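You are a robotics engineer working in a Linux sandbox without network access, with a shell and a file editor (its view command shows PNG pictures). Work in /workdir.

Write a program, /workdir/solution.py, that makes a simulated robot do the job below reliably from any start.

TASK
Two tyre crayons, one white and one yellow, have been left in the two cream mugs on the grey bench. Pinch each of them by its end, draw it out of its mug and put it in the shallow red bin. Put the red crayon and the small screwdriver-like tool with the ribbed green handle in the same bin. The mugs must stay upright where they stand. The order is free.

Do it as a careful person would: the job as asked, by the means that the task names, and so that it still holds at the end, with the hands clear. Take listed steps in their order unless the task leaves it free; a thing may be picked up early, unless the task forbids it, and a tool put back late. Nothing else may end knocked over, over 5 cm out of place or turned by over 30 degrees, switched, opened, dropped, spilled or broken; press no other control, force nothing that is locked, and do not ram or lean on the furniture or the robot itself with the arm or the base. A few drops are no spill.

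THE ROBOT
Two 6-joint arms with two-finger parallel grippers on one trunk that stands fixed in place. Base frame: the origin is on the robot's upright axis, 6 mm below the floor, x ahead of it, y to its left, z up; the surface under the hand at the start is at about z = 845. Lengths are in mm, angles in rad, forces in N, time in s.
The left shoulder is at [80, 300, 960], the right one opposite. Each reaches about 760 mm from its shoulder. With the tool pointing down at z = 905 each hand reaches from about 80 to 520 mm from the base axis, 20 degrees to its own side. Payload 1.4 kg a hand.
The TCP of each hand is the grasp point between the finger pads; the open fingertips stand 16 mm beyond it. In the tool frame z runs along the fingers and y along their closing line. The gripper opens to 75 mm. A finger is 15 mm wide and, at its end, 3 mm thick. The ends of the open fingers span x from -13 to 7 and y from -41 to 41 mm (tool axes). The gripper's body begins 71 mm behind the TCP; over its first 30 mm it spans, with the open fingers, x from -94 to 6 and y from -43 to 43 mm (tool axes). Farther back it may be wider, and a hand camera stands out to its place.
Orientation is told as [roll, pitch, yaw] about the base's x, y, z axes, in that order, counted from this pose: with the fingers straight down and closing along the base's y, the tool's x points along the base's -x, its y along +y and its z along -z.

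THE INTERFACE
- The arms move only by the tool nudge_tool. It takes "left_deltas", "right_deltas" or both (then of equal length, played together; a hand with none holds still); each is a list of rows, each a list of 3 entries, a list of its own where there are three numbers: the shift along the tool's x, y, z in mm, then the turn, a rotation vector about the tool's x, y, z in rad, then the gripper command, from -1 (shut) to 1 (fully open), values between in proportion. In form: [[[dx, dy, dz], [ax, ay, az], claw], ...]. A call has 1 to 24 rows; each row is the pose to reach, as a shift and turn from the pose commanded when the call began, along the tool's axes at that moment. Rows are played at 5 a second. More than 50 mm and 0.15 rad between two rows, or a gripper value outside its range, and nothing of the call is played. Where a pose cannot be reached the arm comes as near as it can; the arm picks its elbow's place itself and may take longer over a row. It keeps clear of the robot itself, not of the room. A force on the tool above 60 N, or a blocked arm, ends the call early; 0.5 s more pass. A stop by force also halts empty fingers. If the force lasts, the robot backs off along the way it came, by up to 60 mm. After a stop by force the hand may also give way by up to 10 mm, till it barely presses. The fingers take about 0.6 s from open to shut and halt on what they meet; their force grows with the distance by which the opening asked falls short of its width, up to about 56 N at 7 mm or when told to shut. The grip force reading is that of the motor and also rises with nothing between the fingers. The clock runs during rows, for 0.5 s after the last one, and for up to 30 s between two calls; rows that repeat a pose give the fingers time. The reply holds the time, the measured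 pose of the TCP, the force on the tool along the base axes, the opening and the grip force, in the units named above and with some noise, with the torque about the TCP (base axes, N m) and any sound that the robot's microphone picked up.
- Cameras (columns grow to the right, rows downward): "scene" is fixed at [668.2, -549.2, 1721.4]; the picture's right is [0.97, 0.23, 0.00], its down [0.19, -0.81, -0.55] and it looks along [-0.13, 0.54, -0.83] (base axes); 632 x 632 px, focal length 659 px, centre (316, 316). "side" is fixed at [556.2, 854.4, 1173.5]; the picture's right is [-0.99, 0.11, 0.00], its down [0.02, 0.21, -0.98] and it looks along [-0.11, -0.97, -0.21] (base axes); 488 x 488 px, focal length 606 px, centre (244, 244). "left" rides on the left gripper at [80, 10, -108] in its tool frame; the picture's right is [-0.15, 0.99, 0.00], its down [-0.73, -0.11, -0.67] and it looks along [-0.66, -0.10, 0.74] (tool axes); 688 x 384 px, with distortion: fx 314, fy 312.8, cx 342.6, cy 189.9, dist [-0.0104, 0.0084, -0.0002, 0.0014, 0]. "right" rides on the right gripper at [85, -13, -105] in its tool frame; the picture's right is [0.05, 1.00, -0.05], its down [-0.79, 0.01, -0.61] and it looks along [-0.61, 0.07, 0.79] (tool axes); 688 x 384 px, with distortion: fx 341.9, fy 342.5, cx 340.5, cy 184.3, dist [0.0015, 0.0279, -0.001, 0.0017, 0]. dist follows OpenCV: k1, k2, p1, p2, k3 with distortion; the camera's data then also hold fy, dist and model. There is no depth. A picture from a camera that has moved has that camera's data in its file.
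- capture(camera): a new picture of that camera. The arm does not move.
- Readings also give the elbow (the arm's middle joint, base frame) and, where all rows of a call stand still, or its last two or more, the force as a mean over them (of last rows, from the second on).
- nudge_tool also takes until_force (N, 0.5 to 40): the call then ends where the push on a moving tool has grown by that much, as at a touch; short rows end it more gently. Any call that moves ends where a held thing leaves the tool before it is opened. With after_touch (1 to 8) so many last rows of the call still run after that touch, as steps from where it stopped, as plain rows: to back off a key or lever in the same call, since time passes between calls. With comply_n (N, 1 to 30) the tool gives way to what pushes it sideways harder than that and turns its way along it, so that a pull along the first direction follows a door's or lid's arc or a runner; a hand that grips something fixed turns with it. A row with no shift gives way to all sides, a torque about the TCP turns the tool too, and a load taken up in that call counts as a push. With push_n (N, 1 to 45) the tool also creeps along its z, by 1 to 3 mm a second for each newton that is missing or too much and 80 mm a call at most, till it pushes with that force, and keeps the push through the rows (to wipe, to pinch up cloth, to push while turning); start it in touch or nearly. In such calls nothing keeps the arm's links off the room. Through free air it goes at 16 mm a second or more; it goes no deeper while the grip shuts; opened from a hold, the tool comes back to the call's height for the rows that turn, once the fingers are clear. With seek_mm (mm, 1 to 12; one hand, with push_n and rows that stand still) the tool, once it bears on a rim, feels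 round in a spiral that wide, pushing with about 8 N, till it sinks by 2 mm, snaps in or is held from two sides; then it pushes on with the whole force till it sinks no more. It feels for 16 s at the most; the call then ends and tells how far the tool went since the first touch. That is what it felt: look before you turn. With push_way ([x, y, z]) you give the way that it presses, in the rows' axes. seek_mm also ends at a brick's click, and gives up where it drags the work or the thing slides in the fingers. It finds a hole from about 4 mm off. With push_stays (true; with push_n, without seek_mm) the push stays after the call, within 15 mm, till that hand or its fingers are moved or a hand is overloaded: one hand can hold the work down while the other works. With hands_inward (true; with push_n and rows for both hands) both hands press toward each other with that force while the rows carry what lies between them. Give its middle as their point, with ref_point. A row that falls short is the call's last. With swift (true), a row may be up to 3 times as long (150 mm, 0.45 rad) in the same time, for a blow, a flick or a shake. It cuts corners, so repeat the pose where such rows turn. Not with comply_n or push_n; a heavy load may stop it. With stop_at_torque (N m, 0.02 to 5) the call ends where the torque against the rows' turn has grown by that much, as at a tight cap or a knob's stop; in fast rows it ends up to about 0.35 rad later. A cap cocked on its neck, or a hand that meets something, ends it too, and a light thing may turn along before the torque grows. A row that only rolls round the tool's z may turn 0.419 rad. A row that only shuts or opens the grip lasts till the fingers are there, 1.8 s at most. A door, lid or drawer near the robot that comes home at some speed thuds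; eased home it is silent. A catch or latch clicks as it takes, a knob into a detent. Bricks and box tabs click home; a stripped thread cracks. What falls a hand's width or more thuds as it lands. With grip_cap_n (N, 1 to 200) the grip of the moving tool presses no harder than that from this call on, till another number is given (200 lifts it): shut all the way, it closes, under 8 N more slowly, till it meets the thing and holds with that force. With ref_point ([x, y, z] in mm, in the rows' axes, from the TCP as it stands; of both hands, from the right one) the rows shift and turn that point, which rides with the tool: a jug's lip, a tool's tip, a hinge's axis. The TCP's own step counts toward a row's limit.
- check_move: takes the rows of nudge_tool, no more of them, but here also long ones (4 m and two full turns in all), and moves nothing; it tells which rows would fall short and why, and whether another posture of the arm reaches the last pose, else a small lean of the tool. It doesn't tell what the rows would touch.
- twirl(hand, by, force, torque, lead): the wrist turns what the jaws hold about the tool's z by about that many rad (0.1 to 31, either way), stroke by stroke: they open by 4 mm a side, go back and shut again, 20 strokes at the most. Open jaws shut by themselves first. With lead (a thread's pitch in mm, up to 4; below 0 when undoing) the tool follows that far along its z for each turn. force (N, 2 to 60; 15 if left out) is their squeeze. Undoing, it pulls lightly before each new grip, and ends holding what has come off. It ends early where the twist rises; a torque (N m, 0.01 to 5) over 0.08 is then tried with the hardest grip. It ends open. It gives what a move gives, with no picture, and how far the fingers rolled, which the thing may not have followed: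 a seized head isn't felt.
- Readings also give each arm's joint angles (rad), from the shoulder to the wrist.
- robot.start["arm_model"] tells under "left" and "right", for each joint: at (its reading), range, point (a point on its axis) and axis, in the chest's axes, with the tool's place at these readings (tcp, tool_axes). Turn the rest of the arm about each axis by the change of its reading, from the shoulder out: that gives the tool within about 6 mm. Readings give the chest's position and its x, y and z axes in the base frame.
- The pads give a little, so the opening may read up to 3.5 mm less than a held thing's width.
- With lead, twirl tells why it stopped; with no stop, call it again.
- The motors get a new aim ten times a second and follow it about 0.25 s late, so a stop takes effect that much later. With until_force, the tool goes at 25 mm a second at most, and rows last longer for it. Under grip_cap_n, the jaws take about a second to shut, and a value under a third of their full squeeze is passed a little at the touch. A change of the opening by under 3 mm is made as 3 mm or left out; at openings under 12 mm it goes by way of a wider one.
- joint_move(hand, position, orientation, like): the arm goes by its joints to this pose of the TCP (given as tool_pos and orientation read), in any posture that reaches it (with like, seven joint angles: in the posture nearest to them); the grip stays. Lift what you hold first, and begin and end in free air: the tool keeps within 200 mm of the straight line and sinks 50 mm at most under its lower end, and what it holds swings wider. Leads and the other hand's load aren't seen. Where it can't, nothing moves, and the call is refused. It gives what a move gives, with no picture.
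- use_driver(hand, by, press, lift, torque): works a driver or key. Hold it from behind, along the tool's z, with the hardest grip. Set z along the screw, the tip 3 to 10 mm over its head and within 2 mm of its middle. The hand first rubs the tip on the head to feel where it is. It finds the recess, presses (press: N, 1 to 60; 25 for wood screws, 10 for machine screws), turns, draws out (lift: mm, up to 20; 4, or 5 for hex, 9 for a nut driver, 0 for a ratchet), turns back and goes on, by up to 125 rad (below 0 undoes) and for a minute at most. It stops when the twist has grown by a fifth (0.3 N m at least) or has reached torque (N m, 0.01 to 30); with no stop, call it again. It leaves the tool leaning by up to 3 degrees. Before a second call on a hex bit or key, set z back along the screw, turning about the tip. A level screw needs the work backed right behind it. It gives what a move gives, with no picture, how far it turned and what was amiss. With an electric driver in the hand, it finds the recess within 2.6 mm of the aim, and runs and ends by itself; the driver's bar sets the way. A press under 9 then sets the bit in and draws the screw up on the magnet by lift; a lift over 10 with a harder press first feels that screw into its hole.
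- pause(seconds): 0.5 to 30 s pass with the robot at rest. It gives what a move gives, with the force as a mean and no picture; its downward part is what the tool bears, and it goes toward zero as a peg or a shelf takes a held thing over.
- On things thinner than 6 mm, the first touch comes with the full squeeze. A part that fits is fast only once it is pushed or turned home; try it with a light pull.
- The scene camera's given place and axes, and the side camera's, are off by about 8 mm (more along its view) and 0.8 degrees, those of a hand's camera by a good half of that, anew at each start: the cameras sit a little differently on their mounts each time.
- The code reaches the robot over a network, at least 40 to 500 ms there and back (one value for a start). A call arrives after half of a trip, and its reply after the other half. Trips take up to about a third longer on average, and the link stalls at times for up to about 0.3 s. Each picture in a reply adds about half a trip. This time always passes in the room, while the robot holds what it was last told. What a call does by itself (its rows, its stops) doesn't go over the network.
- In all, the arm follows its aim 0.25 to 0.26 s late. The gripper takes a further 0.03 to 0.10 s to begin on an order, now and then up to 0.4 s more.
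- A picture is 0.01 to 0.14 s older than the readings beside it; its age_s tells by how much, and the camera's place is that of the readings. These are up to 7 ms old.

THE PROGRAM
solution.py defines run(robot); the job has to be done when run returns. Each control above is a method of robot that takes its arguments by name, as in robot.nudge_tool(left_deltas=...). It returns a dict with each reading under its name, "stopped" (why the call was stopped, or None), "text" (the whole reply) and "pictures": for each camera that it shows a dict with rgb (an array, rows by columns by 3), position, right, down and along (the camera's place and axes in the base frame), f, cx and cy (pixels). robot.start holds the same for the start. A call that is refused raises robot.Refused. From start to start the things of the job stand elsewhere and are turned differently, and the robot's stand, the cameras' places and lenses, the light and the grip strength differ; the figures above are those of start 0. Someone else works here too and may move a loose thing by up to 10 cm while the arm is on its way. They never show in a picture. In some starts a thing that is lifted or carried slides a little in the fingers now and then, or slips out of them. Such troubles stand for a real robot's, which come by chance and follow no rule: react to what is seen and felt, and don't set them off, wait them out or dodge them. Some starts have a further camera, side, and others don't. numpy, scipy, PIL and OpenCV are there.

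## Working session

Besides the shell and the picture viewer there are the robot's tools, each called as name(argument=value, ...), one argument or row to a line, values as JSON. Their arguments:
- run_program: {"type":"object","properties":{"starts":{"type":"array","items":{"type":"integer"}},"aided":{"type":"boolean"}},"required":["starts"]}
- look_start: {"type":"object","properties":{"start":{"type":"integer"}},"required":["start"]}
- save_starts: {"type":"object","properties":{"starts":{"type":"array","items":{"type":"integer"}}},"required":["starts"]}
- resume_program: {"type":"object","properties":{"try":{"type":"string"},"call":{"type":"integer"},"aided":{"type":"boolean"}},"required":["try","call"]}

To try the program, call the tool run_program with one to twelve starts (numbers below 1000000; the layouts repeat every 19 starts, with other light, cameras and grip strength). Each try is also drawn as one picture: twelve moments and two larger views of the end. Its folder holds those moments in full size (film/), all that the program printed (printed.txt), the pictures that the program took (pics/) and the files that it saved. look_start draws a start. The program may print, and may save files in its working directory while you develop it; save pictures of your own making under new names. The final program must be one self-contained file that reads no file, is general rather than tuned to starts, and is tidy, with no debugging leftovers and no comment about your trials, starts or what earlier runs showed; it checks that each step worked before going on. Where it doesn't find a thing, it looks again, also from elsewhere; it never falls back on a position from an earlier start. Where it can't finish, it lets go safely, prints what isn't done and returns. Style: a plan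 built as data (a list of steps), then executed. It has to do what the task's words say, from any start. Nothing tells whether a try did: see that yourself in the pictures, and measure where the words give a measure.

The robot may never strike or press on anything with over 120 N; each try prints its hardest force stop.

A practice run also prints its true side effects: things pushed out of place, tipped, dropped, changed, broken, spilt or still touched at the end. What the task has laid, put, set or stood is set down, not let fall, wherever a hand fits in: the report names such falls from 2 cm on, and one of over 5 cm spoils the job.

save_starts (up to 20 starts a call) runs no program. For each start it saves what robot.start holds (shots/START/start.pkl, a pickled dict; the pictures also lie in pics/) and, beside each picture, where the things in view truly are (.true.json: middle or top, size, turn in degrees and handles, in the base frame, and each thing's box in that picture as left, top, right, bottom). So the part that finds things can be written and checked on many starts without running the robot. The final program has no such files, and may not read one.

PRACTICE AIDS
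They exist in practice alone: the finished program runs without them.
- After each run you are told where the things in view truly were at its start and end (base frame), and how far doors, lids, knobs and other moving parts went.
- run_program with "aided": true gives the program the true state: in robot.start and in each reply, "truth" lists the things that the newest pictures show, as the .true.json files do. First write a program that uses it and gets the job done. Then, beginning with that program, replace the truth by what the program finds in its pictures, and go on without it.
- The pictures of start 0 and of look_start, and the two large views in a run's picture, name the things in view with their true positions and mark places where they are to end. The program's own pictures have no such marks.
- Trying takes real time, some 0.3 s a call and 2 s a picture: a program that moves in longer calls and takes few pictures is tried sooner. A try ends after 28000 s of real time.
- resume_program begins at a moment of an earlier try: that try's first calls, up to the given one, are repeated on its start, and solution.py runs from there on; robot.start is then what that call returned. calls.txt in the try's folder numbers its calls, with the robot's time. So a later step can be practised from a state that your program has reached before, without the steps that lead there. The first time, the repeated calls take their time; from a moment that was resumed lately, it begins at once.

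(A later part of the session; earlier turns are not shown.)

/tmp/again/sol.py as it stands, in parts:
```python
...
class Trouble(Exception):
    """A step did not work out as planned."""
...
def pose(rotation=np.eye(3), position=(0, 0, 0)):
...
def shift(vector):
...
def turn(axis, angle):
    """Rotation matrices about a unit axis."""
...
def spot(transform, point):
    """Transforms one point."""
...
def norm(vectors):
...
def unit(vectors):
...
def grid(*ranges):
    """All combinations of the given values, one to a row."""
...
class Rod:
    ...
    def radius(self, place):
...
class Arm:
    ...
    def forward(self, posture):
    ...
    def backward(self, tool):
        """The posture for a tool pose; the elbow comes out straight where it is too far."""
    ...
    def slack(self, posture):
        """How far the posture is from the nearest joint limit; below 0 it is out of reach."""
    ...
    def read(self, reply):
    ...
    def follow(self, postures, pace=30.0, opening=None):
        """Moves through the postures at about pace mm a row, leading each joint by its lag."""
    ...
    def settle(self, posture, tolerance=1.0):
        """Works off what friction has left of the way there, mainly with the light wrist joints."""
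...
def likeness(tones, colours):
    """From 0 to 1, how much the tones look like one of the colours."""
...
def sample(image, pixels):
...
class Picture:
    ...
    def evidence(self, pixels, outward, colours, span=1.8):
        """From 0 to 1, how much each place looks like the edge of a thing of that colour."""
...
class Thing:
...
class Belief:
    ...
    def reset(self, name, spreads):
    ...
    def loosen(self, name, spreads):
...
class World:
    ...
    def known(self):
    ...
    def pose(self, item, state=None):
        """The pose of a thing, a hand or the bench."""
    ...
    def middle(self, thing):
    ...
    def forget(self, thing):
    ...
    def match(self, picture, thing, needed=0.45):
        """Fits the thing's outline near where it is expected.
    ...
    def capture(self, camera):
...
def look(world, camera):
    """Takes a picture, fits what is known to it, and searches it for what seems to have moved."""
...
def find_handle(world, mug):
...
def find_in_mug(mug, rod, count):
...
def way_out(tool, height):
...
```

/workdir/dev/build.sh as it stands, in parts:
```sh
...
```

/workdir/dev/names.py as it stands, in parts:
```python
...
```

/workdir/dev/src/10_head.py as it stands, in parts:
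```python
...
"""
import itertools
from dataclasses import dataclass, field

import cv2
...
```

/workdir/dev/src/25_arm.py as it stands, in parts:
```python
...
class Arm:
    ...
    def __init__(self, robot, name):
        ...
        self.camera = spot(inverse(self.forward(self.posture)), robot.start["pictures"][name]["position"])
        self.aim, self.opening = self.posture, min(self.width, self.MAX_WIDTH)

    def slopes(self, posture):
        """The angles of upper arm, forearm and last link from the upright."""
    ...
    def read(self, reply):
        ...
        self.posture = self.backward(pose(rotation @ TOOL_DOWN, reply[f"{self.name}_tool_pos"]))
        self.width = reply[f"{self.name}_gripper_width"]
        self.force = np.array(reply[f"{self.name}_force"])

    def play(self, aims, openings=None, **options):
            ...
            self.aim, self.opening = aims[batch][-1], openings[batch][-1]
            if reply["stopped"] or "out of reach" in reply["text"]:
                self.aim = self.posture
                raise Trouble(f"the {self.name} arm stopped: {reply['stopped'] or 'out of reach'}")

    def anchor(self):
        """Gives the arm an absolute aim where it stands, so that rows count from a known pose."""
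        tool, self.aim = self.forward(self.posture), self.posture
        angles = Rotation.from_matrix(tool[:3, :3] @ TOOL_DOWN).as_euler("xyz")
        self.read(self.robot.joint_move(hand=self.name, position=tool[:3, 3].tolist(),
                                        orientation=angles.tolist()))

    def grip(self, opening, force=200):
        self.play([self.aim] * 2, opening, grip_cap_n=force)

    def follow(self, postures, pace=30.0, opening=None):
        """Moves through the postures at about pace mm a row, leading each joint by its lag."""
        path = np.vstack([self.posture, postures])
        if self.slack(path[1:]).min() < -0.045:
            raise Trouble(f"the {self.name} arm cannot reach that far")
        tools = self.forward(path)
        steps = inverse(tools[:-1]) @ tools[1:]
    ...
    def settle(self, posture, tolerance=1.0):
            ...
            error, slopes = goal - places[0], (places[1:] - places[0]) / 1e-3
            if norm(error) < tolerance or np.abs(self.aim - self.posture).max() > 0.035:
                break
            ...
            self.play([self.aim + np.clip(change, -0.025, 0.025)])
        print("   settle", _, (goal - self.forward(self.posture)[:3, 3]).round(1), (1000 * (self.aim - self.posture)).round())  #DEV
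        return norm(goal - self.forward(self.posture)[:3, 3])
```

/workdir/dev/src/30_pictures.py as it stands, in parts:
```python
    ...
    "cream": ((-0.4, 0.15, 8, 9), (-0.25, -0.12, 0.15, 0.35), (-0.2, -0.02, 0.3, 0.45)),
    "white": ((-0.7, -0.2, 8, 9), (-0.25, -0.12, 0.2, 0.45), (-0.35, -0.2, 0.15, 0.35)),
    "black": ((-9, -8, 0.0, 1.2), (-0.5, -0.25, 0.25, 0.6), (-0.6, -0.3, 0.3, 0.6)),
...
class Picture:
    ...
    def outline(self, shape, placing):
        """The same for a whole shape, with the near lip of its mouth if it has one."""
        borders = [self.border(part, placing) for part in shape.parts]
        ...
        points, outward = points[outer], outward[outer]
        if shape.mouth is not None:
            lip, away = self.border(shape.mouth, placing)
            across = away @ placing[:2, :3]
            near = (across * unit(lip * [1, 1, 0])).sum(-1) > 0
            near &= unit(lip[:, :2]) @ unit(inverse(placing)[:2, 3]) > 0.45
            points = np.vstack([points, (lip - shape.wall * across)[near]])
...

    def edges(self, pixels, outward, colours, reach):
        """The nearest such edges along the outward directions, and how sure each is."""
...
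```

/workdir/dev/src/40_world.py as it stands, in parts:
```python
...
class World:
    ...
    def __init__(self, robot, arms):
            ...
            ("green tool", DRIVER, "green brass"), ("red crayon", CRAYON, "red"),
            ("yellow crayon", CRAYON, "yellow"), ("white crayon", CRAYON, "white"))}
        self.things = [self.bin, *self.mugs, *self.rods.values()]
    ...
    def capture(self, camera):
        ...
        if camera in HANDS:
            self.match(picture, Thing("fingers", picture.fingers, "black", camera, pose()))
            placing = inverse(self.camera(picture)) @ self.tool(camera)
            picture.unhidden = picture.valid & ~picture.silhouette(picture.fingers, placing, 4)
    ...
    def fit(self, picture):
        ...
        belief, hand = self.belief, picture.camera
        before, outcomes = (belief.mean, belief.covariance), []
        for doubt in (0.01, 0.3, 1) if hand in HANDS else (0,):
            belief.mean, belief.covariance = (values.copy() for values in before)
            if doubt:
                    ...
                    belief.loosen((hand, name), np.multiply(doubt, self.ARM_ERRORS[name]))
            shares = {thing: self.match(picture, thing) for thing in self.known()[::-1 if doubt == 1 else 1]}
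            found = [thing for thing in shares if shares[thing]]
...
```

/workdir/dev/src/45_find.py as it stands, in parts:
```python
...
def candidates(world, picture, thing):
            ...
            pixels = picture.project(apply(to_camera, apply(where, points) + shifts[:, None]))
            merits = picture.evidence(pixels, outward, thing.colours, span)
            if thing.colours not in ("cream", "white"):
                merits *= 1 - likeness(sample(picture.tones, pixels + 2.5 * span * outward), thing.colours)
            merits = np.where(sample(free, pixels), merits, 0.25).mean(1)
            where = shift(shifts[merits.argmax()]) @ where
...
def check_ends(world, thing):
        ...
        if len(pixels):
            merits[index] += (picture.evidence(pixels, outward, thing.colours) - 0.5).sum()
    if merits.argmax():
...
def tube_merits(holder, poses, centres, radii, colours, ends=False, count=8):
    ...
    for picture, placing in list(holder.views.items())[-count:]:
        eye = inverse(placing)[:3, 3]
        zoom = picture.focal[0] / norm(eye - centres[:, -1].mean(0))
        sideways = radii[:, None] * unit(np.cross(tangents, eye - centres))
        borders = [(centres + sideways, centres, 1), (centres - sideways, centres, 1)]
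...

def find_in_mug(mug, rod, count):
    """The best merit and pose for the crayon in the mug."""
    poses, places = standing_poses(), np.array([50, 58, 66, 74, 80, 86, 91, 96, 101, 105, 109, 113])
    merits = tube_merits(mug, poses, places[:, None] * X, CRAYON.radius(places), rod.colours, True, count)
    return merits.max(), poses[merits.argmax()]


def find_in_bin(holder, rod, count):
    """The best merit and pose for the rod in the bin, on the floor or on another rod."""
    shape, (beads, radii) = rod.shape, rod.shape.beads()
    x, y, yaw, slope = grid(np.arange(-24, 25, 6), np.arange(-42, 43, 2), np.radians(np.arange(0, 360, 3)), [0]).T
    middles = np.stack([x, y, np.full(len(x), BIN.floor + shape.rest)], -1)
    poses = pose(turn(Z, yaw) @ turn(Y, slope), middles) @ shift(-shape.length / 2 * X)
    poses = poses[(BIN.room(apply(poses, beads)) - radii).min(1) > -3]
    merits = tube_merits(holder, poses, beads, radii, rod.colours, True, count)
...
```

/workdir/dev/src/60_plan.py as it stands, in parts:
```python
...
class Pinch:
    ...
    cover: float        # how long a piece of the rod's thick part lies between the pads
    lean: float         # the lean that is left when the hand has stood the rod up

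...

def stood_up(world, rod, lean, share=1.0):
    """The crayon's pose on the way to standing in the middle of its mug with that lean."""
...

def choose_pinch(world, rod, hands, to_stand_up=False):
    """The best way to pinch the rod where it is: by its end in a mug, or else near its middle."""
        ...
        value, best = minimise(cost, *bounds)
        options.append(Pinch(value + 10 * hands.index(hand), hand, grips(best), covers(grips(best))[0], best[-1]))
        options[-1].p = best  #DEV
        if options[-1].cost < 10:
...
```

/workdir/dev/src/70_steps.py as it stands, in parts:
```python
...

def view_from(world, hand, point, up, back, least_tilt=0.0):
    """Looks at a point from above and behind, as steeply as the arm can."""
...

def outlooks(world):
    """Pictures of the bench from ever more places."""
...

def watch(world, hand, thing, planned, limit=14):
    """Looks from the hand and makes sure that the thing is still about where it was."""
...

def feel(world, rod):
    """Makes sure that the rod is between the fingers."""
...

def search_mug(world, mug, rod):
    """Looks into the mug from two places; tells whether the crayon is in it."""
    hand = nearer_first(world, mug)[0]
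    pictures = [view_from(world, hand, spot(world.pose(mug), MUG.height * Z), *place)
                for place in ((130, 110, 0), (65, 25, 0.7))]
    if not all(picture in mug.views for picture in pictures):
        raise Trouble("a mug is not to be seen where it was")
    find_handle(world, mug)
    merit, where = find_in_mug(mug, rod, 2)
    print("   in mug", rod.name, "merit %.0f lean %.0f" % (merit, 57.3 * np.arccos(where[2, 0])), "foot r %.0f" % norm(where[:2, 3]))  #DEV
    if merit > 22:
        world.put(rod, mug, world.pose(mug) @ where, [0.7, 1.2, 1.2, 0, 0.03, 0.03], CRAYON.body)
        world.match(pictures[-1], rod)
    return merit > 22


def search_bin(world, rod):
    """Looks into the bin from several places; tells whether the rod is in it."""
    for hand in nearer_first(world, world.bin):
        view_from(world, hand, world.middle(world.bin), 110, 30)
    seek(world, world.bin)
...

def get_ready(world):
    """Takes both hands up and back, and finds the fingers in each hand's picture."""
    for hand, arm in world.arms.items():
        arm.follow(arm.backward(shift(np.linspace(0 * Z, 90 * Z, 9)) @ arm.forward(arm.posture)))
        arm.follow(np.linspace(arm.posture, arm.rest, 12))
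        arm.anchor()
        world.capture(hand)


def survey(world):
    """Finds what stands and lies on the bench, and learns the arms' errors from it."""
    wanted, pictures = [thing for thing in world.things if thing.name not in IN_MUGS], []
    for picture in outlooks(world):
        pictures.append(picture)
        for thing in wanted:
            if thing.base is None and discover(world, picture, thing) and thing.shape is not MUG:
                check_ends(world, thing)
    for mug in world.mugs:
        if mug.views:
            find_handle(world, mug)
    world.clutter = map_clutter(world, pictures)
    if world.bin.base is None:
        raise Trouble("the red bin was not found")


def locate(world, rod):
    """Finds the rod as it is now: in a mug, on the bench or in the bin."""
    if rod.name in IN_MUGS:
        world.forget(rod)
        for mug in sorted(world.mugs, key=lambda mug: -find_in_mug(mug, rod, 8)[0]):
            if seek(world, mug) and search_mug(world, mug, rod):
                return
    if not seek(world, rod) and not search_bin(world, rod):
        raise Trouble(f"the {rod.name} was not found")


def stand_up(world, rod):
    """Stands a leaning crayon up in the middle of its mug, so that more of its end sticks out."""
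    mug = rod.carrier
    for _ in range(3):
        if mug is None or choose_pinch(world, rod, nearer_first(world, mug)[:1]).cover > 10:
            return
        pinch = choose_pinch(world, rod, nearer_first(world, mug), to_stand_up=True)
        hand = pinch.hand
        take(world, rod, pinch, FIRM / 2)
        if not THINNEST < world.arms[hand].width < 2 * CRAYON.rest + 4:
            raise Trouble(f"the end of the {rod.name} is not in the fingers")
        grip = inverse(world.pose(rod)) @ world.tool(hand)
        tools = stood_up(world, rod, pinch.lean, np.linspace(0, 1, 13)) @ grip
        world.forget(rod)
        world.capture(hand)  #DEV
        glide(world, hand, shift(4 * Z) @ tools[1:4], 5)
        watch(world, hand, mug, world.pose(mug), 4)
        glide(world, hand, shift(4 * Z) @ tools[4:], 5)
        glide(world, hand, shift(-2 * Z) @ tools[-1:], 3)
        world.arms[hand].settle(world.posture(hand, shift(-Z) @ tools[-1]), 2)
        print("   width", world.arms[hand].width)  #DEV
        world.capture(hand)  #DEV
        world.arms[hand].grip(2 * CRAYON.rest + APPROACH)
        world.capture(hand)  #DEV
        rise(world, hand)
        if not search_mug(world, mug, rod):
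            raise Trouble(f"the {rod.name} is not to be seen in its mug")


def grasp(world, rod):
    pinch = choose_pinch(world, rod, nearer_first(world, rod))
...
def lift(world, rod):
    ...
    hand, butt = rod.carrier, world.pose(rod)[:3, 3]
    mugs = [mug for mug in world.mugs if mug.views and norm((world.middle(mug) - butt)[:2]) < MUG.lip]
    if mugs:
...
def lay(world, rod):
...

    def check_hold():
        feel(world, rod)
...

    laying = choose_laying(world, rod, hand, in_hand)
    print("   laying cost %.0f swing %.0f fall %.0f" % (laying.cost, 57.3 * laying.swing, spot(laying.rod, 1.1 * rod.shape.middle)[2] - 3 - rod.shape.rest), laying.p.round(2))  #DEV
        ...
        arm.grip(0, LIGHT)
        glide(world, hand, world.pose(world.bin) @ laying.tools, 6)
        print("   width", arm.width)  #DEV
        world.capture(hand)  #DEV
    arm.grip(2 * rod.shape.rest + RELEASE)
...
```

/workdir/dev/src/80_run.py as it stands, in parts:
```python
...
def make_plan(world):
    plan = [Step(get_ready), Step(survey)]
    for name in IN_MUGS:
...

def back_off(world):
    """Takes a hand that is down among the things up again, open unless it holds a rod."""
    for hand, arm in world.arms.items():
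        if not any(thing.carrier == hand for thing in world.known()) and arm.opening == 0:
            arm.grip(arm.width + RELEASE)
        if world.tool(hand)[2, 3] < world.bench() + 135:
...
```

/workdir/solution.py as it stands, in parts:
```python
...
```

View /workdir/dev/a.png

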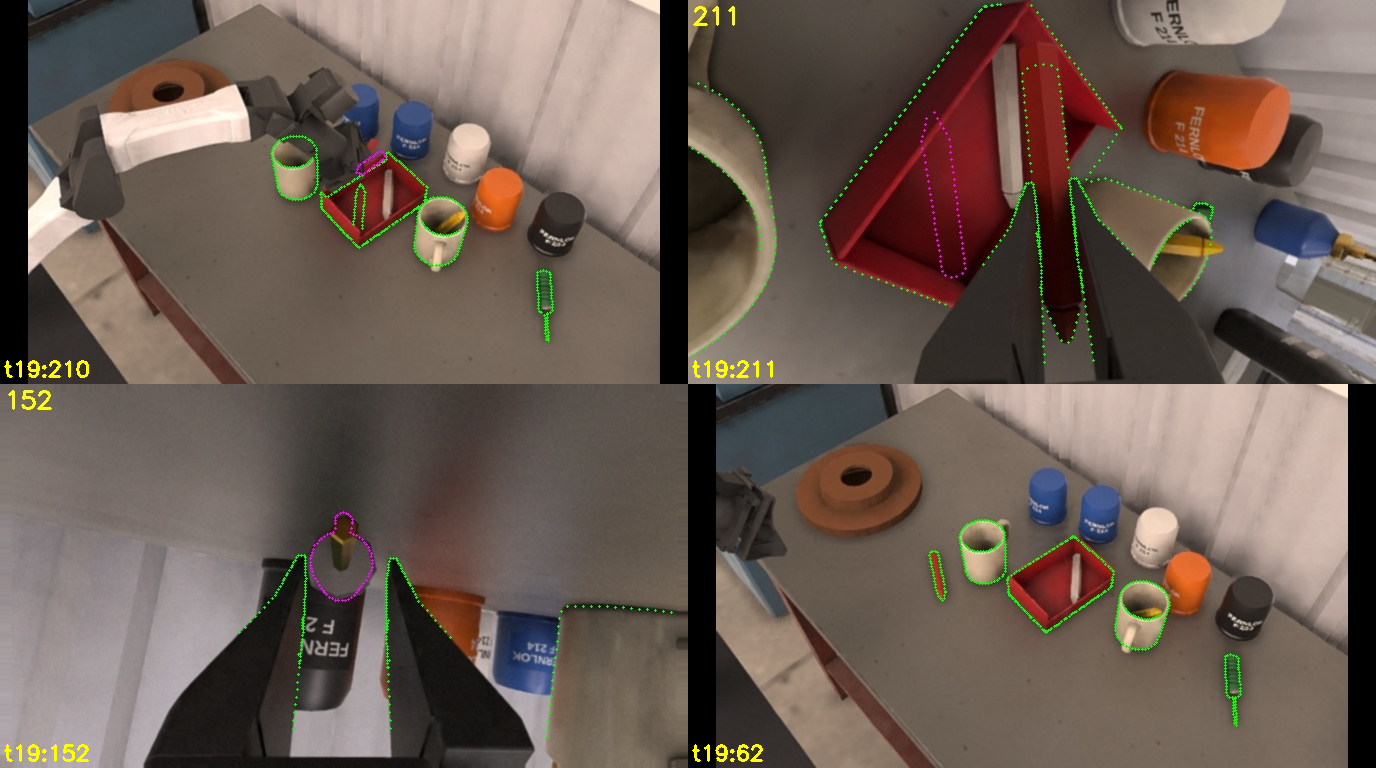

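```bash
cd /workdir && cp -r dev/src dev/src_v1 && cat > dev/ed.py <<'EOF'
def ed(f,*pairs):
    import glob
    p=glob.glob('/workdir/dev/src/%s*'%f)[0];s=open(p).read()
    for a,b in zip(pairs[::2],pairs[1::2]):
        if isinstance(a,tuple):
            i=s.index(a[0]);j=s.index(a[1],i+1) if a[1] else len(s);s=s[:i]+b+s[j:]
        else:
            assert s.count(a)==1,(s.count(a),a);s=s.replace(a,b)
    open(p,'w').write(s)
EOF
cat > /tmp/e.py <<'EOF'
import sys;sys.path.insert(0,'/workdir/dev')
from ed import ed
ed('10','import itertools\n','import itertools\nfrom contextlib import suppress\n')
ed('25',
'''        self.aim, self.opening = self.posture, min(self.width, self.MAX_WIDTH)
''','''        self.aim, self.opening = self.posture, min(self.width, self.MAX_WIDTH)
        self.astray = False     # whether the robot's own aim may differ from the one kept here
''',
'''        self.width = reply[f"{self.name}_gripper_width"]
        self.force = np.array(reply[f"{self.name}_force"])
''','''        self.width, self.angles = reply[f"{self.name}_gripper_width"], reply[f"{self.name}_joint angles"]
''',
('''            if reply["stopped"] or "out of reach"''','    def grip'),
'''            if reply["stopped"] or "out of reach" in reply["text"]:
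                self.aim, self.astray = self.posture, True
                print("   ASTRAY", reply["stopped"], [l for l in reply["text"].split("\\n") if "reach" in l])  #DEV
            if self.astray:
                self.anchor()
            if reply["stopped"]:
                raise Trouble(f"the {self.name} arm was stopped: {reply['stopped']}")

    def anchor(self):
        """Gives the arm an absolute aim where it stands, so that rows count from a known pose."""
        tool = self.forward(self.posture)
        orientation = Rotation.from_matrix(tool[:3, :3] @ TOOL_DOWN).as_euler("xyz")
        with suppress(self.robot.Refused):
            reply = self.robot.joint_move(hand=self.name, position=tool[:3, 3].tolist(),
                                          orientation=orientation.tolist(), like=list(self.angles))
            self.aim, self.astray = self.posture, False
            self.read(reply)

''',
'''            if norm(error) < tolerance or''','''            if _ == 0: e0 = error  #DEV
            if norm(error) < tolerance or''',
'print("   settle", _, ','print("   settle", _, e0.round(1), ')
ed('30',
'''    "white": (''','''    "chalk": ((0.2, 0.45, 8, 9), (-0.25, -0.12, 0.2, 0.45), (-0.35, -0.2, 0.15, 0.35)),
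    "white": (''',
'''        if shape.mouth is not None:
''','''        eye = inverse(placing)[:3, 3]
        if shape.mouth is not None and unit(eye - shape.height * Z)[2] > 0.12:
''',
'unit(inverse(placing)[:2, 3])','unit(eye[:2])',
'if it has one.','if that is seen from above.',
'''    def edges(''','''    def contour(self, pixels, outward, colours, span=1.8):
        """The same where the thing's main colour also has to end at that edge."""
        beyond = sample(self.tones, pixels + 2.5 * span * outward)
        return self.evidence(pixels, outward, colours, span) * (1 - likeness(beyond, colours.split()[0]))

    def edges(''')
ed('40','CRAYON, "white"))','CRAYON, "chalk white"))',
'''        before, outcomes = (belief.mean, belief.covariance), []
''','''        before, outcomes = (belief.mean, belief.covariance), []
        things = [thing for thing in self.known() if thing.carrier not in HANDS]
''','for thing in self.known()[::-1 if doubt == 1 else 1]}','for thing in things[::-1 if doubt == 1 else 1]}',
'''            self.match(picture, Thing("fingers", picture.fingers, "black", camera, pose()))
''','''            picture.trust = self.match(picture, Thing("fingers", picture.fingers, "black", camera, pose()), 0.8)
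''')
ed('45',
('''            merits = picture.evidence(pixels, outward, thing.colours, span)''','            merits = np.where'),
'''            merits = (picture.evidence if shape is MUG else picture.contour)(pixels, outward, thing.colours, span)
''',
'(picture.evidence(pixels, outward, thing.colours) - 0.5)','(picture.contour(pixels, outward, thing.colours) - 0.5)',
('''    x, y, yaw, slope = grid''','    poses = poses[(BIN'),
'''    places = grid(np.arange(-36, 37, 6), np.arange(-42, 43, 2), [BIN.floor + shape.rest], np.arange(0, 360, 3))
    poses = pose(turn(Z, np.radians(places[:, 3])), places[:, :3]) @ shift(-shape.length / 2 * X)
''',', on the floor or on another rod.','.')
ed('60',
('def stood_up','def choose_pinch'),
'''def stood_up(world, rod, lean):
    """The crayon's pose when it stands in the middle of its mug with that lean."""
    where = world.pose(rod)
    rotation = turn(unit(np.cross(where[:3, 0], Z)), np.arccos(min(where[2, 0], 1)) - lean)
    foot = spot(world.pose(rod.carrier), np.multiply.outer(MUG.floor + CRAYON.rest * lean, Z))
    return pose(rotation @ where[:3, :3], foot)


''',
'''    lean: float         #''','''    width: float        # how thick the rod is there
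    lean: float         #''',
'''        options.append(Pinch(value + 10 * hands.index(hand), hand, grips(best), covers(grips(best))[0], best[-1]))
''','''        places, weights = pad_weights(shape, inverse(grips(best)))
        options.append(Pinch(value + 10 * hands.index(hand), hand, grips(best), covers(grips(best))[0],
                             2 * np.max(shape.radius(places) * (weights > 0)), best[-1]))
''')
ed('70',
('def view_from','def outlooks'),
'''def view_from(world, hand, point, up, back, least_tilt=0.0, aside=0.0):
    """Looks at a point from above and behind, as steeply as the arm can."""
    arm = world.arms[hand]
    heading = turn(Z, np.arctan2(*(point - arm.base)[1::-1]) + aside)
    tilts = np.arange(least_tilt, 1.5, 0.05)
    postures = world.posture(hand, pose(heading @ turn(Y, -tilts) @ TOOL_DOWN, point + heading @ [-back, 0, up]))
    travel(world, hand, postures[np.argmax(np.minimum(arm.slack(postures), 0))], 40)
    return look(world, hand)


''',
('def watch','def feel'),
'''def watch(world, hand, thing, planned, limit=14, must_show=True):
    """Looks from the hand and makes sure that the thing is still about where it was."""
    ground = thing.carrier or thing
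    world.belief.loosen(ground, [1.5, 1.5, 0, 0, 0, 0.015 * (ground.shape is not MUG)])
    picture = look(world, hand)
    print("   watch", thing.name, {t.name[:7]: round(float(v), 2) for t, v in picture.shares.items() if v is not None}, (spot(world.pose(thing) - planned, thing.shape.middle)).round(1))  #DEV
    if must_show and picture not in ground.views and picture not in thing.views:
        raise Trouble(f"the {ground.name} is not to be seen where it was")
    if apart(thing.shape, planned, world.pose(thing)) > limit:
        raise Trouble(f"the {thing.name} has moved")
    return picture


def close_in(world, hand, thing, tool, opening=None, check=lambda picture: None):
    """Brings the tool down to a pose given in the thing's frame, looking on the way."""
    planned, arm = world.pose(thing), world.arms[hand]
    lying = isinstance(thing.shape, Rod) and thing.carrier is None

    def above(height):
        goal = world.pose(thing) @ tool
        steeper = min(0.85 - np.arccos(-goal[2, 2]), 0) if opening and height > NEAR else 0
        way = way_up(world, hand, goal, way_out(goal, height) if opening else height * Z, None, steeper)
        return way[-1] if height else goal

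    travel(world, hand, world.posture(hand, above(HOVER)), opening)
    check(watch(world, hand, thing, planned))
    for height in (NEAR, NEAR / 3, 0, 0) if thing.carrier else (NEAR, 0):
        if norm((world.tool(hand) - above(height))[:3, 3]) > 4:
            glide(world, hand, straight(world.tool(hand), above(height)), 5 + height / 5)
        watch(world, hand, thing, planned, must_show=not lying)
        miss = arm.settle(world.posture(hand, above(height)), 1 + height / 15)
    if miss > 8:
        raise Trouble(f"the {hand} hand does not get down to the {thing.name}")


def take(world, rod, pinch, force):
    """Closes the fingers on the rod, and opens them again if they meet something else or nothing."""
    T = world.pose(rod) @ pinch.grip  #DEV
    print("   pinch", rod.name, pinch.hand, "cost %.0f cover %.0f tilt %.0f bank %.0f" % (pinch.cost, pinch.cover, 57.3 * np.arccos(-T[2, 2]), 57.3 * np.arcsin(T[2, 1])), pinch.p.round(2))  #DEV
    if pinch.cost > 120:
        raise Trouble(f"no hand can get at the {rod.name}")
    arm, opening = world.arms[pinch.hand], 2 * rod.shape.rest + APPROACH
    close_in(world, pinch.hand, rod, pinch.grip, opening)
    arm.grip(0, force)
    print("   width", arm.width, "expected %.1f" % pinch.width)  #DEV
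    if not THINNEST < arm.width < pinch.width + 3:
        arm.grip(opening)
        raise Trouble(f"the fingers did not close on the {rod.name}")


''',
('def search_mug','def search_bin'),
'''def search_mug(world, mug, rod):
    """Looks into the mug from several sides; tells whether the crayon is in it."""
    mug.views = {}
    if not seek(world, mug):
        return False
    for place in ((130, 110, 0, -0.5), (130, 110, 0, 0.5), (65, 25, 0.7, 0)):
        picture = view_from(world, nearer_first(world, mug)[0], spot(world.pose(mug), MUG.height * Z), *place)
    if len(mug.views) < 3:
        raise Trouble("a mug is not to be seen where it was")
    find_handle(world, mug)
    merit, where = find_in_mug(mug, rod)
    print("   in mug", rod.name, "merit %.0f lean %.0f" % (merit, 57.3 * np.arccos(where[2, 0])), "foot r %.0f" % norm(where[:2, 3]), len(mug.views))  #DEV
    if merit > 30:
        world.put(rod, mug, world.pose(mug) @ where, [0.7, 1.2, 1.2, 0, 0.03, 0.03], CRAYON.body)
        world.match(picture, rod)
        print("   EST", (spot(world.pose(rod), 57.5 * X) - world.pose(mug)[:3, 3])[:2].round(), "yaw %.0f" % (57.3 * np.arctan2(*world.pose(rod)[1::-1, 0])), "@%.0f" % world.pose(mug)[1, 3])  #DEV
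    return merit > 30


''',
('def get_ready','def survey'),
'''def get_ready(world):
    """Takes both hands up and back."""
    for arm in world.arms.values():
        arm.follow(arm.backward(shift(np.linspace(0 * Z, 90 * Z, 9)) @ arm.forward(arm.posture)))
        arm.follow(np.linspace(arm.posture, arm.rest, 12))
        arm.anchor()


def find_fingers(world):
    """Learns how each hand's camera sits, from the fingers at ever wider openings."""
    for hand, arm in world.arms.items():
        for posture in (arm.rest, *arm.outlooks):
            travel(world, hand, posture)
            world.belief.reset((hand, "mount"), world.ARM_ERRORS["mount"])
            pictures = []
            for opening in (14, 40, 72):
                arm.grip(opening)
                pictures.append(world.capture(hand))
            print("   fingers", hand, np.array([p.trust or 0 for p in pictures]), world.belief.get((hand, "mount"))[:3])  #DEV
            if all(picture.trust for picture in pictures):
                break


''',
('def locate','def grasp'),
'''def locate(world, rod):
    """Finds the rod as it is now: in a mug, on the bench or in the bin."""
    if rod.name in IN_MUGS:
        world.forget(rod)
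        mugs = sorted(world.mugs, key=lambda mug: -find_in_mug(mug, rod)[0])
        if any(search_mug(world, mug, rod) for mug in mugs):
            return
    if not seek(world, rod) and not search_bin(world, rod):
        raise Trouble(f"the {rod.name} was not found")


def stand_up(world, rod):
    """Stands a leaning crayon up in the middle of its mug, so that more of its end sticks out."""
    mug = rod.carrier
    for _ in range(3):
        if mug is None or choose_pinch(world, rod, nearer_first(world, mug)[:1]).cover > 10:
            return
        pinch = choose_pinch(world, rod, nearer_first(world, mug), to_stand_up=True)
        hand, arm = pinch.hand, world.arms[pinch.hand]
        take(world, rod, pinch, FIRM / 2)
        grip, upright = inverse(world.pose(rod)) @ world.tool(hand), stood_up(world, rod, pinch.lean)
        last = way_up(world, hand, upright @ grip, 6 * Z, upright[:3, 3])[-1]
        tools = straight(shift(6 * Z) @ world.pose(rod), last @ inverse(grip)) @ grip
        world.forget(rod)
        world.capture(hand)  #DEV
        glide(world, hand, tools[:2], 5)
        watch(world, hand, mug, world.pose(mug), 5)
        glide(world, hand, tools[2:], 5)
        glide(world, hand, straight(last, shift(-7 * Z) @ last), 3)
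        arm.settle(world.posture(hand, shift(-7 * Z) @ last), 2)
        print("   width", arm.width)  #DEV
        world.capture(hand)  #DEV
        arm.grip(2 * CRAYON.rest + APPROACH)
        world.capture(hand)  #DEV
        rise(world, hand)
        if not search_mug(world, mug, rod):
            raise Trouble(f"the {rod.name} is not to be seen in its mug")


''',
'if mug.views and norm((world.middle(mug) - butt)','if mug in world.known() and norm((world.middle(mug) - butt)',
('    def check_hold():','    laying = choose'),
'''    def check_hold(picture):
        feel(world, rod)
        print("   HELD", spot(world.pose(rod), rod.shape.length / 2 * X).round())  #DEV
        world.belief.loosen(rod, [4, 0, 1, 0, 0.04, 0])
        share = world.match(picture, rod)
        print("   held", share, world.belief.get(rod), arm.width)  #DEV
        if apart(rod.shape, world.tool(hand) @ in_hand, world.pose(rod)) > 7:
            raise Trouble(f"the {rod.name} has shifted in the fingers")

''',
'''laying.tools, 6)
''','''laying.tools, 6)
        arm.settle(world.posture(hand, world.pose(world.bin) @ laying.tools[-1]), 3)
''')
ed('45','def find_in_mug(mug, rod, count):','def find_in_mug(mug, rod):','rod.colours, True, count)\n    return merits.max(), poses[merits.argmax()]\n\n\ndef find_in_bin','rod.colours, True)\n    return merits.max(), poses[merits.argmax()]\n\n\ndef find_in_bin')
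ed('80','Step(get_ready), Step(survey)','Step(get_ready), Step(find_fingers), Step(survey)',
'arm.grip(arm.width + RELEASE)','arm.grip(2 * CRAYON.rest + APPROACH)',
'''            back_off(world)
''','''            with suppress(Trouble, robot.Refused):
                back_off(world)
''')
EOF
python3 /tmp/e.py && cat > dev/tr.py <<'EOF'
"""truth changes along an aided log, merged with the notes"""
import sys,pickle,numpy as np,re,glob,os
sys.path.insert(0,'/workdir/dev')
from su import rel
def lines(d,full=False):
    L=pickle.load(open(d+'/log.pkl','rb'));out=[];seen=[]
    for i,(k,kw,r) in enumerate(L):
        if k not in('capture','start'):
            for l in r['text'].split('\n'):
                if re.search('sound|heard|thud',l): out.append((i,'%3d !!! %s'%(i,l[:100])))
            continue
        for t in r.get('truth',[]):
            if t['name'] in('mug','parts bin','oil filter'):
                c=np.array(t['centre']);m=sorted([s for s in seen if s[0]==t['name'] and np.linalg.norm(s[1]-c)<(50 if 'oil' in s[0] else 130)],key=lambda s:np.linalg.norm(s[1]-c))
                if not m: seen.append([t['name'],c])
                elif np.linalg.norm(m[0][1]-c)>2.5: out.append((i,'%3d !!! %s moved %s'%(i,t['name'],c-m[0][1])));m[0][1]=c
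    N=[l.rstrip() for l in open(d+'/notes.txt') if l[:3].strip().isdigit()]
    for j,l in enumerate(N):
        i=int(l[:3]);r=L[i][2]
        if not full and ('settle' in l or 'watch' in l): continue
        if 'EST' in l and 'truth' in r: l+=' true '+' '.join(x[6:] for x in rel(r) if abs(float(x[1:5])-float(l.split('@')[1]))<40)
        if 'HELD' in l and 'truth' in r:
            e=np.array(l.split('[')[1].strip(']').split(),float);c=[np.array(t['centre'])-e for t in r['truth'] if t['name'] in('tyre crayon','valve core driver')]
            if c: l='%3d    HELD true-est %s'%(i,min(c,key=np.linalg.norm))
        out.append((i,l.replace("'",'')))
    return sorted(out,key=lambda o:o[0])
if __name__=='__main__':
    lo,hi=(map(int,sys.argv[2:4]) if sys.argv[2:] else (0,9999))
    ds=sorted(glob.glob('/workdir/runs/'+sys.argv[1]+('' if 'start' in sys.argv[1] else '*')))
    for d in ds:
        for i,l in lines(d,bool(sys.argv[2:])):
            if lo<=i<=hi and re.search(os.environ.get('G',''),l): print((d.split('start')[1]+':' if len(ds)>1 else '')+re.sub(r'(?<=\S) +',' ',l.strip()).replace('. ',' ').replace('.]',']'))
EOF
sh dev/build.sh
```

```text
1561 lines
```

run_program(
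  starts=[19,21,27,3,12,28],
  aided=true,
)

```text
start 19: the program ran to its end; ended at 443 s after 246 calls; force stops 0; side effects: none; picture: runs/016_start19/film.png
truly, at the start (base frame, mm): tyre crayon middle [516.0, 230.0, 854.0], turned -119.0 degrees; parts bin middle [660.0, 54.0, 870.0], turned -5.0 degrees; tyre crayon middle [593.0, 193.0, 910.0], turned 112.0 degrees; valve core driver middle [716.0, -286.0, 856.0], turned -143.0 degrees; tyre crayon middle [692.0, -108.0, 904.0], turned -95.0 degrees; mug middle [612.0, 189.0, 893.0], turned 10.0 degrees; mug middle [677.0, -110.0, 893.0], turned -160.0 degrees; funnel middle [407.0, -516.0, 908.0], turned 63.0 degrees; brake disc middle [542.0, 530.0, 868.0], turned -106.0 degrees; motor oil bottle middle [657.0, -576.0, 957.0], turned 102.0 degrees; oil filter middle [786.0, 210.0, 892.0], turned -91.0 degrees; lid middle [657.0, -576.0, 1061.0], turned 102.0 degrees
truly, at the end (base frame, mm): tyre crayon middle [623.0, 56.0, 864.0], turned 55.0 degrees; parts bin middle [663.0, 52.0, 870.0], turned -4.0 degrees; tyre crayon middle [694.0, 42.0, 856.0], turned -138.0 degrees; valve core driver middle [663.0, 76.0, 863.0], turned 169.0 degrees; tyre crayon middle [667.0, 95.0, 856.0], turned -4.0 degrees; mug middle [612.0, 189.0, 893.0], turned 10.0 degrees; mug middle [674.0, -107.0, 893.0], turned -160.0 degrees; funnel middle [407.0, -516.0, 908.0], turned 63.0 degrees; brake disc middle [542.0, 530.0, 868.0], turned -106.0 degrees

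start 21: the program ran to its end; ended at 518 s after 326 calls; force stops 0; side effects: none; picture: runs/016_start21/film.png
truly, at the start (base frame, mm): tyre crayon middle [521.0, 208.0, 841.0], turned -174.0 degrees; parts bin middle [670.0, -19.0, 856.0], turned -82.0 degrees; tyre crayon middle [471.0, 60.0, 896.0], turned -146.0 degrees; valve core driver middle [399.0, -269.0, 843.0], turned 179.0 degrees; tyre crayon middle [600.0, -232.0, 896.0], turned 105.0 degrees; mug middle [494.0, 54.0, 880.0], turned -52.0 degrees; mug middle [615.0, -234.0, 880.0], turned 49.0 degrees; funnel middle [410.0, -560.0, 895.0], turned 142.0 degrees; motor oil bottle middle [567.0, -560.0, 944.0], turned 71.0 degrees; brake disc middle [647.0, 536.0, 855.0], turned -75.0 degrees; oil can middle [708.0, -476.0, 925.0], turned -141.0 degrees; lid middle [567.0, -560.0, 1048.0], turned 71.0 degrees; oil filter middle [818.0, -311.0, 879.0], turned -47.0 degrees; oil filter middle [815.0, 226.0, 879.0], turned -132.0 degrees; shop rag middle [430.0, -736.0, 834.0], its own corners [[546.0, -801.0, 833.0], [546.0, -798.0, 835.0], [308.0, -777.0, 835.0], [307.0, -779.0, 833.0]], 51% lying open; oil filter middle [830.0, -208.0, 879.0], turned -140.0 degrees
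truly, at the end (base frame, mm): tyre crayon middle [705.0, -23.0, 842.0], turned -86.0 degrees; parts bin middle [664.0, -18.0, 856.0], turned -86.0 degrees; tyre crayon middle [672.0, -6.0, 842.0], turned -99.0 degrees; valve core driver middle [627.0, -20.0, 845.0], turned 93.0 degrees; tyre crayon middle [649.0, -18.0, 842.0], turned -92.0 degrees; mug middle [494.0, 54.0, 880.0], turned -52.0 degrees; mug middle [614.0, -234.0, 880.0], turned 50.0 degrees; funnel middle [410.0, -560.0, 895.0], turned 142.0 degrees; lid middle [567.0, -560.0, 1048.0], turned 71.0 degrees; motor oil bottle middle [567.0, -560.0, 944.0], turned 71.0 degrees

start 27: the program ran to its end; ended at 516 s after 280 calls; force stops 0; side effects: none; picture: runs/016_start27/film.png
truly, at the start (base frame, mm): tyre crayon middle [474.0, 255.0, 840.0], turned -128.0 degrees; parts bin middle [571.0, -26.0, 856.0], turned -48.0 degrees; tyre crayon middle [616.0, 194.0, 895.0], turned -96.0 degrees; valve core driver middle [513.0, -356.0, 843.0], turned -36.0 degrees; tyre crayon middle [669.0, -196.0, 896.0], turned 134.0 degrees; mug middle [639.0, 215.0, 879.0], turned 23.0 degrees; mug middle [697.0, -190.0, 879.0], turned 45.0 degrees; brake disc middle [562.0, 517.0, 855.0], turned -101.0 degrees; funnel middle [570.0, -535.0, 894.0], turned 89.0 degrees; oil filter middle [803.0, 300.0, 878.0], turned -136.0 degrees
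truly, at the end (base frame, mm): tyre crayon middle [541.0, -50.0, 842.0], turned -54.0 degrees; parts bin middle [570.0, -27.0, 856.0], turned -49.0 degrees; tyre crayon middle [573.0, -15.0, 842.0], turned -71.0 degrees; valve core driver middle [562.0, -40.0, 845.0], turned -69.0 degrees; tyre crayon middle [600.0, -11.0, 851.0], turned 140.0 degrees; mug middle [638.0, 215.0, 879.0], turned 24.0 degrees; mug middle [696.0, -189.0, 879.0], turned 45.0 degrees; brake disc middle [562.0, 517.0, 855.0], turned -101.0 degrees; funnel middle [570.0, -535.0, 894.0], turned 89.0 degrees

start 3: the program ran to its end; ended at 606 s after 372 calls; force stops 0; side effects: none; picture: runs/016_start3/film.png
truly, at the start (base frame, mm): tyre crayon middle [542.0, 252.0, 851.0], turned -133.0 degrees; parts bin middle [465.0, 38.0, 867.0], turned 99.0 degrees; tyre crayon middle [659.0, 160.0, 901.0], turned -161.0 degrees; valve core driver middle [548.0, -351.0, 853.0], turned -6.0 degrees; tyre crayon middle [481.0, -167.0, 901.0], turned 116.0 degrees; mug middle [665.0, 143.0, 890.0], turned -86.0 degrees; mug middle [492.0, -158.0, 890.0], turned 52.0 degrees; funnel middle [415.0, -481.0, 905.0], turned 69.0 degrees; brake disc middle [580.0, 520.0, 865.0], turned -47.0 degrees; motor oil bottle middle [605.0, -515.0, 954.0], turned 36.0 degrees; lid middle [605.0, -515.0, 1058.0], turned 36.0 degrees; oil filter middle [775.0, -167.0, 889.0], turned -133.0 degrees; shop rag middle [452.0, -706.0, 844.0], its own corners [[568.0, -773.0, 843.0], [567.0, -771.0, 845.0], [330.0, -746.0, 845.0], [328.0, -748.0, 843.0]], 51% lying open; oil can middle [798.0, -466.0, 935.0], turned -128.0 degrees; oil filter middle [827.0, -303.0, 889.0], turned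 -95.0 degrees
truly, at the end (base frame, mm): tyre crayon middle [445.0, 10.0, 860.0], turned 91.0 degrees; parts bin middle [467.0, 29.0, 867.0], turned 99.0 degrees; tyre crayon middle [477.0, 8.0, 853.0], turned 57.0 degrees; valve core driver middle [473.0, 42.0, 861.0], turned -56.0 degrees; tyre crayon middle [427.0, 31.0, 853.0], turned -80.0 degrees; mug middle [666.0, 145.0, 890.0], turned -78.0 degrees; mug middle [491.0, -160.0, 890.0], turned 45.0 degrees; funnel middle [415.0, -481.0, 905.0], turned 69.0 degrees; lid middle [605.0, -515.0, 1058.0], turned 36.0 degrees; motor oil bottle middle [605.0, -515.0, 954.0], turned 36.0 degrees; brake disc middle [580.0, 520.0, 865.0], turned -47.0 degrees
stand_up: the fingers did not close on the yellow crayon
grasp: the red crayon has moved

start 12: the program ran to its end; ended at 709 s after 398 calls; force stops 0; side effects: none; picture: runs/016_start12/film.png
truly, at the start (base frame, mm): tyre crayon middle [486.0, 258.0, 855.0], turned 136.0 degrees; parts bin middle [635.0, -70.0, 870.0], turned 149.0 degrees; tyre crayon middle [660.0, 201.0, 906.0], turned 165.0 degrees; valve core driver middle [406.0, -235.0, 858.0], turned -104.0 degrees; tyre crayon middle [671.0, -247.0, 906.0], turned -81.0 degrees; mug middle [667.0, 180.0, 894.0], turned -80.0 degrees; mug middle [653.0, -250.0, 894.0], turned -153.0 degrees; funnel middle [537.0, -562.0, 909.0], turned 99.0 degrees; brake disc middle [684.0, 470.0, 870.0], turned -57.0 degrees; oil filter middle [789.0, -318.0, 893.0], turned -111.0 degrees; oil filter middle [776.0, 157.0, 893.0], turned -117.0 degrees
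truly, at the end (base frame, mm): tyre crayon middle [644.0, -47.0, 857.0], turned 145.0 degrees; parts bin middle [639.0, -60.0, 870.0], turned 148.0 degrees; tyre crayon middle [622.0, -65.0, 857.0], turned -25.0 degrees; valve core driver middle [657.0, -26.0, 860.0], turned -32.0 degrees; tyre crayon middle [633.0, -91.0, 857.0], turned 151.0 degrees; mug middle [638.0, 166.0, 894.0], turned -82.0 degrees; mug middle [652.0, -248.0, 894.0], turned -153.0 degrees; funnel middle [537.0, -562.0, 909.0], turned 99.0 degrees
stand_up: the left arm was stopped: stopped in row 2 (left hand): the held thing left the tool; the commanded pose is now the measured one
stand_up: the fingers did not close on the white crayon
grasp: the fingers did not close on the green tool

start 28: the program ran to its end; ended at 471 s after 256 calls; force stops 0; side effects: none; picture: runs/016_start28/film.png
truly, at the start (base frame, mm): tyre crayon middle [365.0, 442.0, 844.0], turned 72.0 degrees; parts bin middle [450.0, 96.0, 860.0], turned 44.0 degrees; tyre crayon middle [465.0, 319.0, 894.0], turned -41.0 degrees; valve core driver middle [460.0, -185.0, 846.0], turned -74.0 degrees; tyre crayon middle [341.0, -75.0, 900.0], turned -122.0 degrees; mug middle [468.0, 341.0, 883.0], turned 74.0 degrees; mug middle [333.0, -98.0, 883.0], turned -120.0 degrees; funnel middle [427.0, -474.0, 898.0], turned 88.0 degrees; oil filter middle [618.0, 300.0, 882.0], turned -39.0 degrees; oil filter middle [677.0, -151.0, 882.0], turned -46.0 degrees; motor oil bottle middle [616.0, -542.0, 947.0], turned 57.0 degrees; oil filter middle [618.0, -48.0, 882.0], turned -112.0 degrees; shop rag middle [422.0, -668.0, 837.0], its own corners [[537.0, -735.0, 836.0], [537.0, -732.0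, 838.0], [299.0, -707.0, 838.0], [298.0, -709.0, 836.0]], 51% lying open; oil filter middle [664.0, 207.0, 882.0], turned -79.0 degrees; brake disc middle [632.0, 532.0, 858.0], turned -118.0 degrees
truly, at the end (base frame, mm): tyre crayon middle [471.0, 88.0, 845.0], turned 44.0 degrees; parts bin middle [450.0, 96.0, 860.0], turned 44.0 degrees; tyre crayon middle [482.0, 71.0, 845.0], turned -135.0 degrees; valve core driver middle [447.0, 95.0, 848.0], turned 45.0 degrees; tyre crayon middle [427.0, 102.0, 845.0], turned 44.0 degrees; mug middle [474.0, 337.0, 883.0], turned 75.0 degrees; mug middle [333.0, -98.0, 883.0], turned -120.0 degrees; funnel middle [427.0, -474.0, 898.0], turned 88.0 degrees; oil filter middle [618.0, 300.0, 882.0], turned -39.0 degrees; lid middle [616.0, -542.0, 1051.0], turned 57.0 degrees; motor oil bottle middle [616.0, -542.0, 947.0], turned 57.0 degrees; oil filter middle [664.0, 207.0, 882.0], turned -79.0 degrees
lay: the right arm was stopped: stopped in row 10 (right hand): the held thing left the tool; the commanded pose is now the measured one
lay: the yellow crayon is not in the fingers
lay: the left hand does not get down to the red bin
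lay: the left hand does not get down to the red bin
lay: the red bin is not to be seen where it was
```

```bash
cd /workdir && G='fingers|EST|in mug|!!!|ASTRAY|: ' python3 dev/tr.py 016 | grep -v "fingers left\|fingers right" | cut -c1-140; G='fingers (left|right)' python3 dev/tr.py 016 | cut -d' ' -f4-6 | tr '\n' ' '
```

```text
12:42 in mug white crayon merit 43 lean 32 foot r 24 4
12:42 EST [-7 2] yaw 160 @204 true mid [-4 2] foot 5 top 113 tilt 61 yaw 165
12:63 ASTRAY stopped in row 2 (left hand): the held thing left the tool; the commanded pose is now the measured one []
12:64 stand_up: the left arm was stopped: stopped in row 2 (left hand): the held thing left the tool; the commanded pose is now the measured
12:68 !!! mug moved [0 6 0]
12:74 in mug white crayon merit 43 lean 32 foot r 24 4
12:74 EST [-7 0] yaw 176 @210 true mid [-4 -1] foot 5 top 113 tilt 61 yaw 177
12:90 !!! mug moved [ 1 -8 0]
12:101 !!! mug moved [ 10 -11 0]
12:114 in mug white crayon merit 36 lean 30 foot r 20 4
12:114 EST [-3 7] yaw 112 @191 true mid [-5 2] foot 7 top 112 tilt 90 yaw 101
12:132 stand_up: the fingers did not close on the white crayon
12:135 !!! mug moved [-9 -6 0]
12:141 in mug white crayon merit 37 lean 29 foot r 24 4
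12:141 EST [-12 4] yaw 100 @189 true mid [-3 2] foot 7 top 111 tilt 90 yaw 109
12:158 !!! mug moved [-1 -4 0]
12:164 !!! mug moved [-33 11 0]
12:177 in mug white crayon merit 54 lean 35 foot r 28 4
12:177 EST [ 5 -1] yaw -11 @193 true mid [ 5 -3] foot 5 top 113 tilt 119 yaw -10
12:193 !!! mug moved [ 3 -2 0]
12:230 in mug yellow crayon merit 64 lean 33 foot r 27 4
12:230 EST [ 6 -6] yaw -90 @-240 true mid [ 1 -6] foot 5 top 113 tilt 60 yaw -81
12:272 in mug yellow crayon merit 63 lean 0 foot r 13 4
12:272 EST [-13 3] yaw -83 @-237 true mid [-13 2] foot 7 top 122 tilt 90 yaw -168
12:325 grasp: the fingers did not close on the green tool
12:377 !!! parts bin moved [2 4 0]
12:387 !!! parts bin moved [1 4 0]
12:388 ASTRAY None [left hand out of reach, approached as far as the arm can: row 1 (row 1: the arm is stretched; short by 0.0 mm and 0.087 
19:42 in mug white crayon merit 48 lean 0 foot r 6 4
19:42 EST [-1 6] yaw -71 @182 true mid [-0 7] foot 7 top 122 tilt 90 yaw 112
19:99 in mug yellow crayon merit 42 lean 33 foot r 27 4
19:99 EST [ 4 -7] yaw -112 @-109 true mid [-3 -4] foot 5 top 113 tilt 61 yaw -95
19:119 !!! mug moved [-2 3 1]
19:139 in mug yellow crayon merit 70 lean 0 foot r 6 4
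19:139 EST [2 5] yaw 101 @-106 true mid [1 6] foot 7 top 122 tilt 90 yaw 180
19:241 !!! parts bin moved [ 3 -2 0]
21:42 in mug white crayon merit 46 lean 16 foot r 7 4
21:42 EST [-13 -11] yaw -154 @68 true mid [-11 -9] foot 7 top 121 tilt 71 yaw -146
21:77 in mug white crayon merit 50 lean 0 foot r 9 4
21:77 EST [4 8] yaw -58 @67 true mid [5 8] foot 7 top 122 tilt 90 yaw -18
21:125 !!! parts bin moved [-3 1 0]
21:137 in mug yellow crayon merit 58 lean 17 foot r 13 4
21:137 EST [ 0 20] yaw 129 @-250 true mid [-3 16] foot 6 top 121 tilt 72 yaw 105
21:171 in mug yellow crayon merit 66 lean 28 foot r 17 4
21:171 EST [9 7] yaw 57 @-249 true mid [8 7] foot 7 top 116 tilt 90 yaw 56
21:206 in mug yellow crayon merit 68 lean 0 foot r 3 4
21:206 EST [3 0] yaw -0 @-250 true mid [3 1] foot 7 top 122 tilt 90 yaw 63
21:280 !!! parts bin moved [-3 0 0]
27:42 in mug white crayon merit 58 lean 21 foot r 7 4
27:42 EST [ -1 -17] yaw -111 @208 true mid [ -6 -14] foot 5 top 121 tilt 72 yaw -96
27:77 in mug white crayon merit 56 lean 0 foot r 8 4
27:77 EST [-3 8] yaw -48 @207 true mid [-4 8] foot 7 top 122 tilt 90 yaw 69
27:136 in mug yellow crayon merit 59 lean 18 foot r 0 4
27:136 EST [-15 9] yaw 143 @-205 true mid [-15 7] foot 6 top 122 tilt 75 yaw 134
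27:169 in mug yellow crayon merit 71 lean 0 foot r 4 4
27:169 EST [-5 -1] yaw 4 @-203 true mid [-5 -1] foot 7 top 122 tilt 90 yaw 74
27:270 ASTRAY None ["left hand out of reach, approached as far as the arm can: row 1 (row 1: the arm cant take that pose from this posture; 
28:42 in mug white crayon merit 63 lean 35 foot r 28 4
28:42 EST [ 3 -5] yaw -41 @317 true mid [ 2 -4] foot 5 top 113 tilt 61 yaw -41
28:48 !!! mug moved [ 4 -1 0]
28:67 !!! mug moved [ 2 -3 0]
28:88 in mug yellow crayon merit 73 lean 0 foot r 7 4
28:88 EST [-1 7] yaw 89 @-93 true mid [-2 7] foot 7 top 122 tilt 90 yaw -122
28:128 ASTRAY stopped in row 10 (right hand): the held thing left the tool; the commanded pose is now the measured one []
28:129 lay: the right arm was stopped: stopped in row 10 (right hand): the held thing left the tool; the commanded pose is now the measured 
28:132 lay: the yellow crayon is not in the fingers
28:141 in mug yellow crayon merit -27 lean 32 foot r 27 4
28:149 in mug yellow crayon merit -27 lean 32 foot r 27 4
28:224 lay: the left hand does not get down to the red bin
28:232 lay: the left hand does not get down to the red bin
28:237 lay: the red bin is not to be seen where it was
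3:42 in mug white crayon merit 50 lean 32 foot r 24 4
3:42 EST [-6 -1] yaw -159 @173 true mid [-5 -2] foot 5 top 113 tilt 61 yaw -161
3:58 !!! mug moved [0 4 0]
3:75 in mug white crayon merit 69 lean 35 foot r 29 4
3:75 EST [4 5] yaw 15 @174 true mid [4 4] foot 5 top 113 tilt 118 yaw 15
3:119 in mug white crayon merit 62 lean 0 foot r 4 4
3:119 EST [4 1] yaw 70 @173 true mid [4 1] foot 7 top 122 tilt 90 yaw 72
3:166 in mug yellow crayon merit 66 lean 35 foot r 29 4
3:166 EST [-0 6] yaw 118 @-164 true mid [1 6] foot 5 top 113 tilt 61 yaw 116
3:186 stand_up: the fingers did not close on the yellow crayon
3:189 !!! mug moved [-2 -3 0]
3:195 in mug yellow crayon merit 68 lean 33 foot r 27 4
3:195 EST [3 8] yaw 115 @-165 true mid [3 7] foot 5 top 114 tilt 61 yaw 110
3:239 in mug yellow crayon merit 66 lean 0 foot r 10 4
3:239 EST [-7 7] yaw -74 @-164 true mid [-6 6] foot 7 top 122 tilt 90 yaw 36
3:334 grasp: the red crayon has moved
3:367 !!! parts bin moved [ 2 -9 0]
[0.99 0.99 0.98] [0.96 0.94 0.98] [0.97 0.97 0.98] [0.97 0.99 0.99] [0.97 0.99 0.99] [0.99 0.96 0.98] [0.99 0.95 0.99] [0.96 0.97 0.97] [0.98 0.96 0.96] [0.98 0.97 0.97] [0.99 0.98 0.99] [0.97 0.97 0.97] 
```

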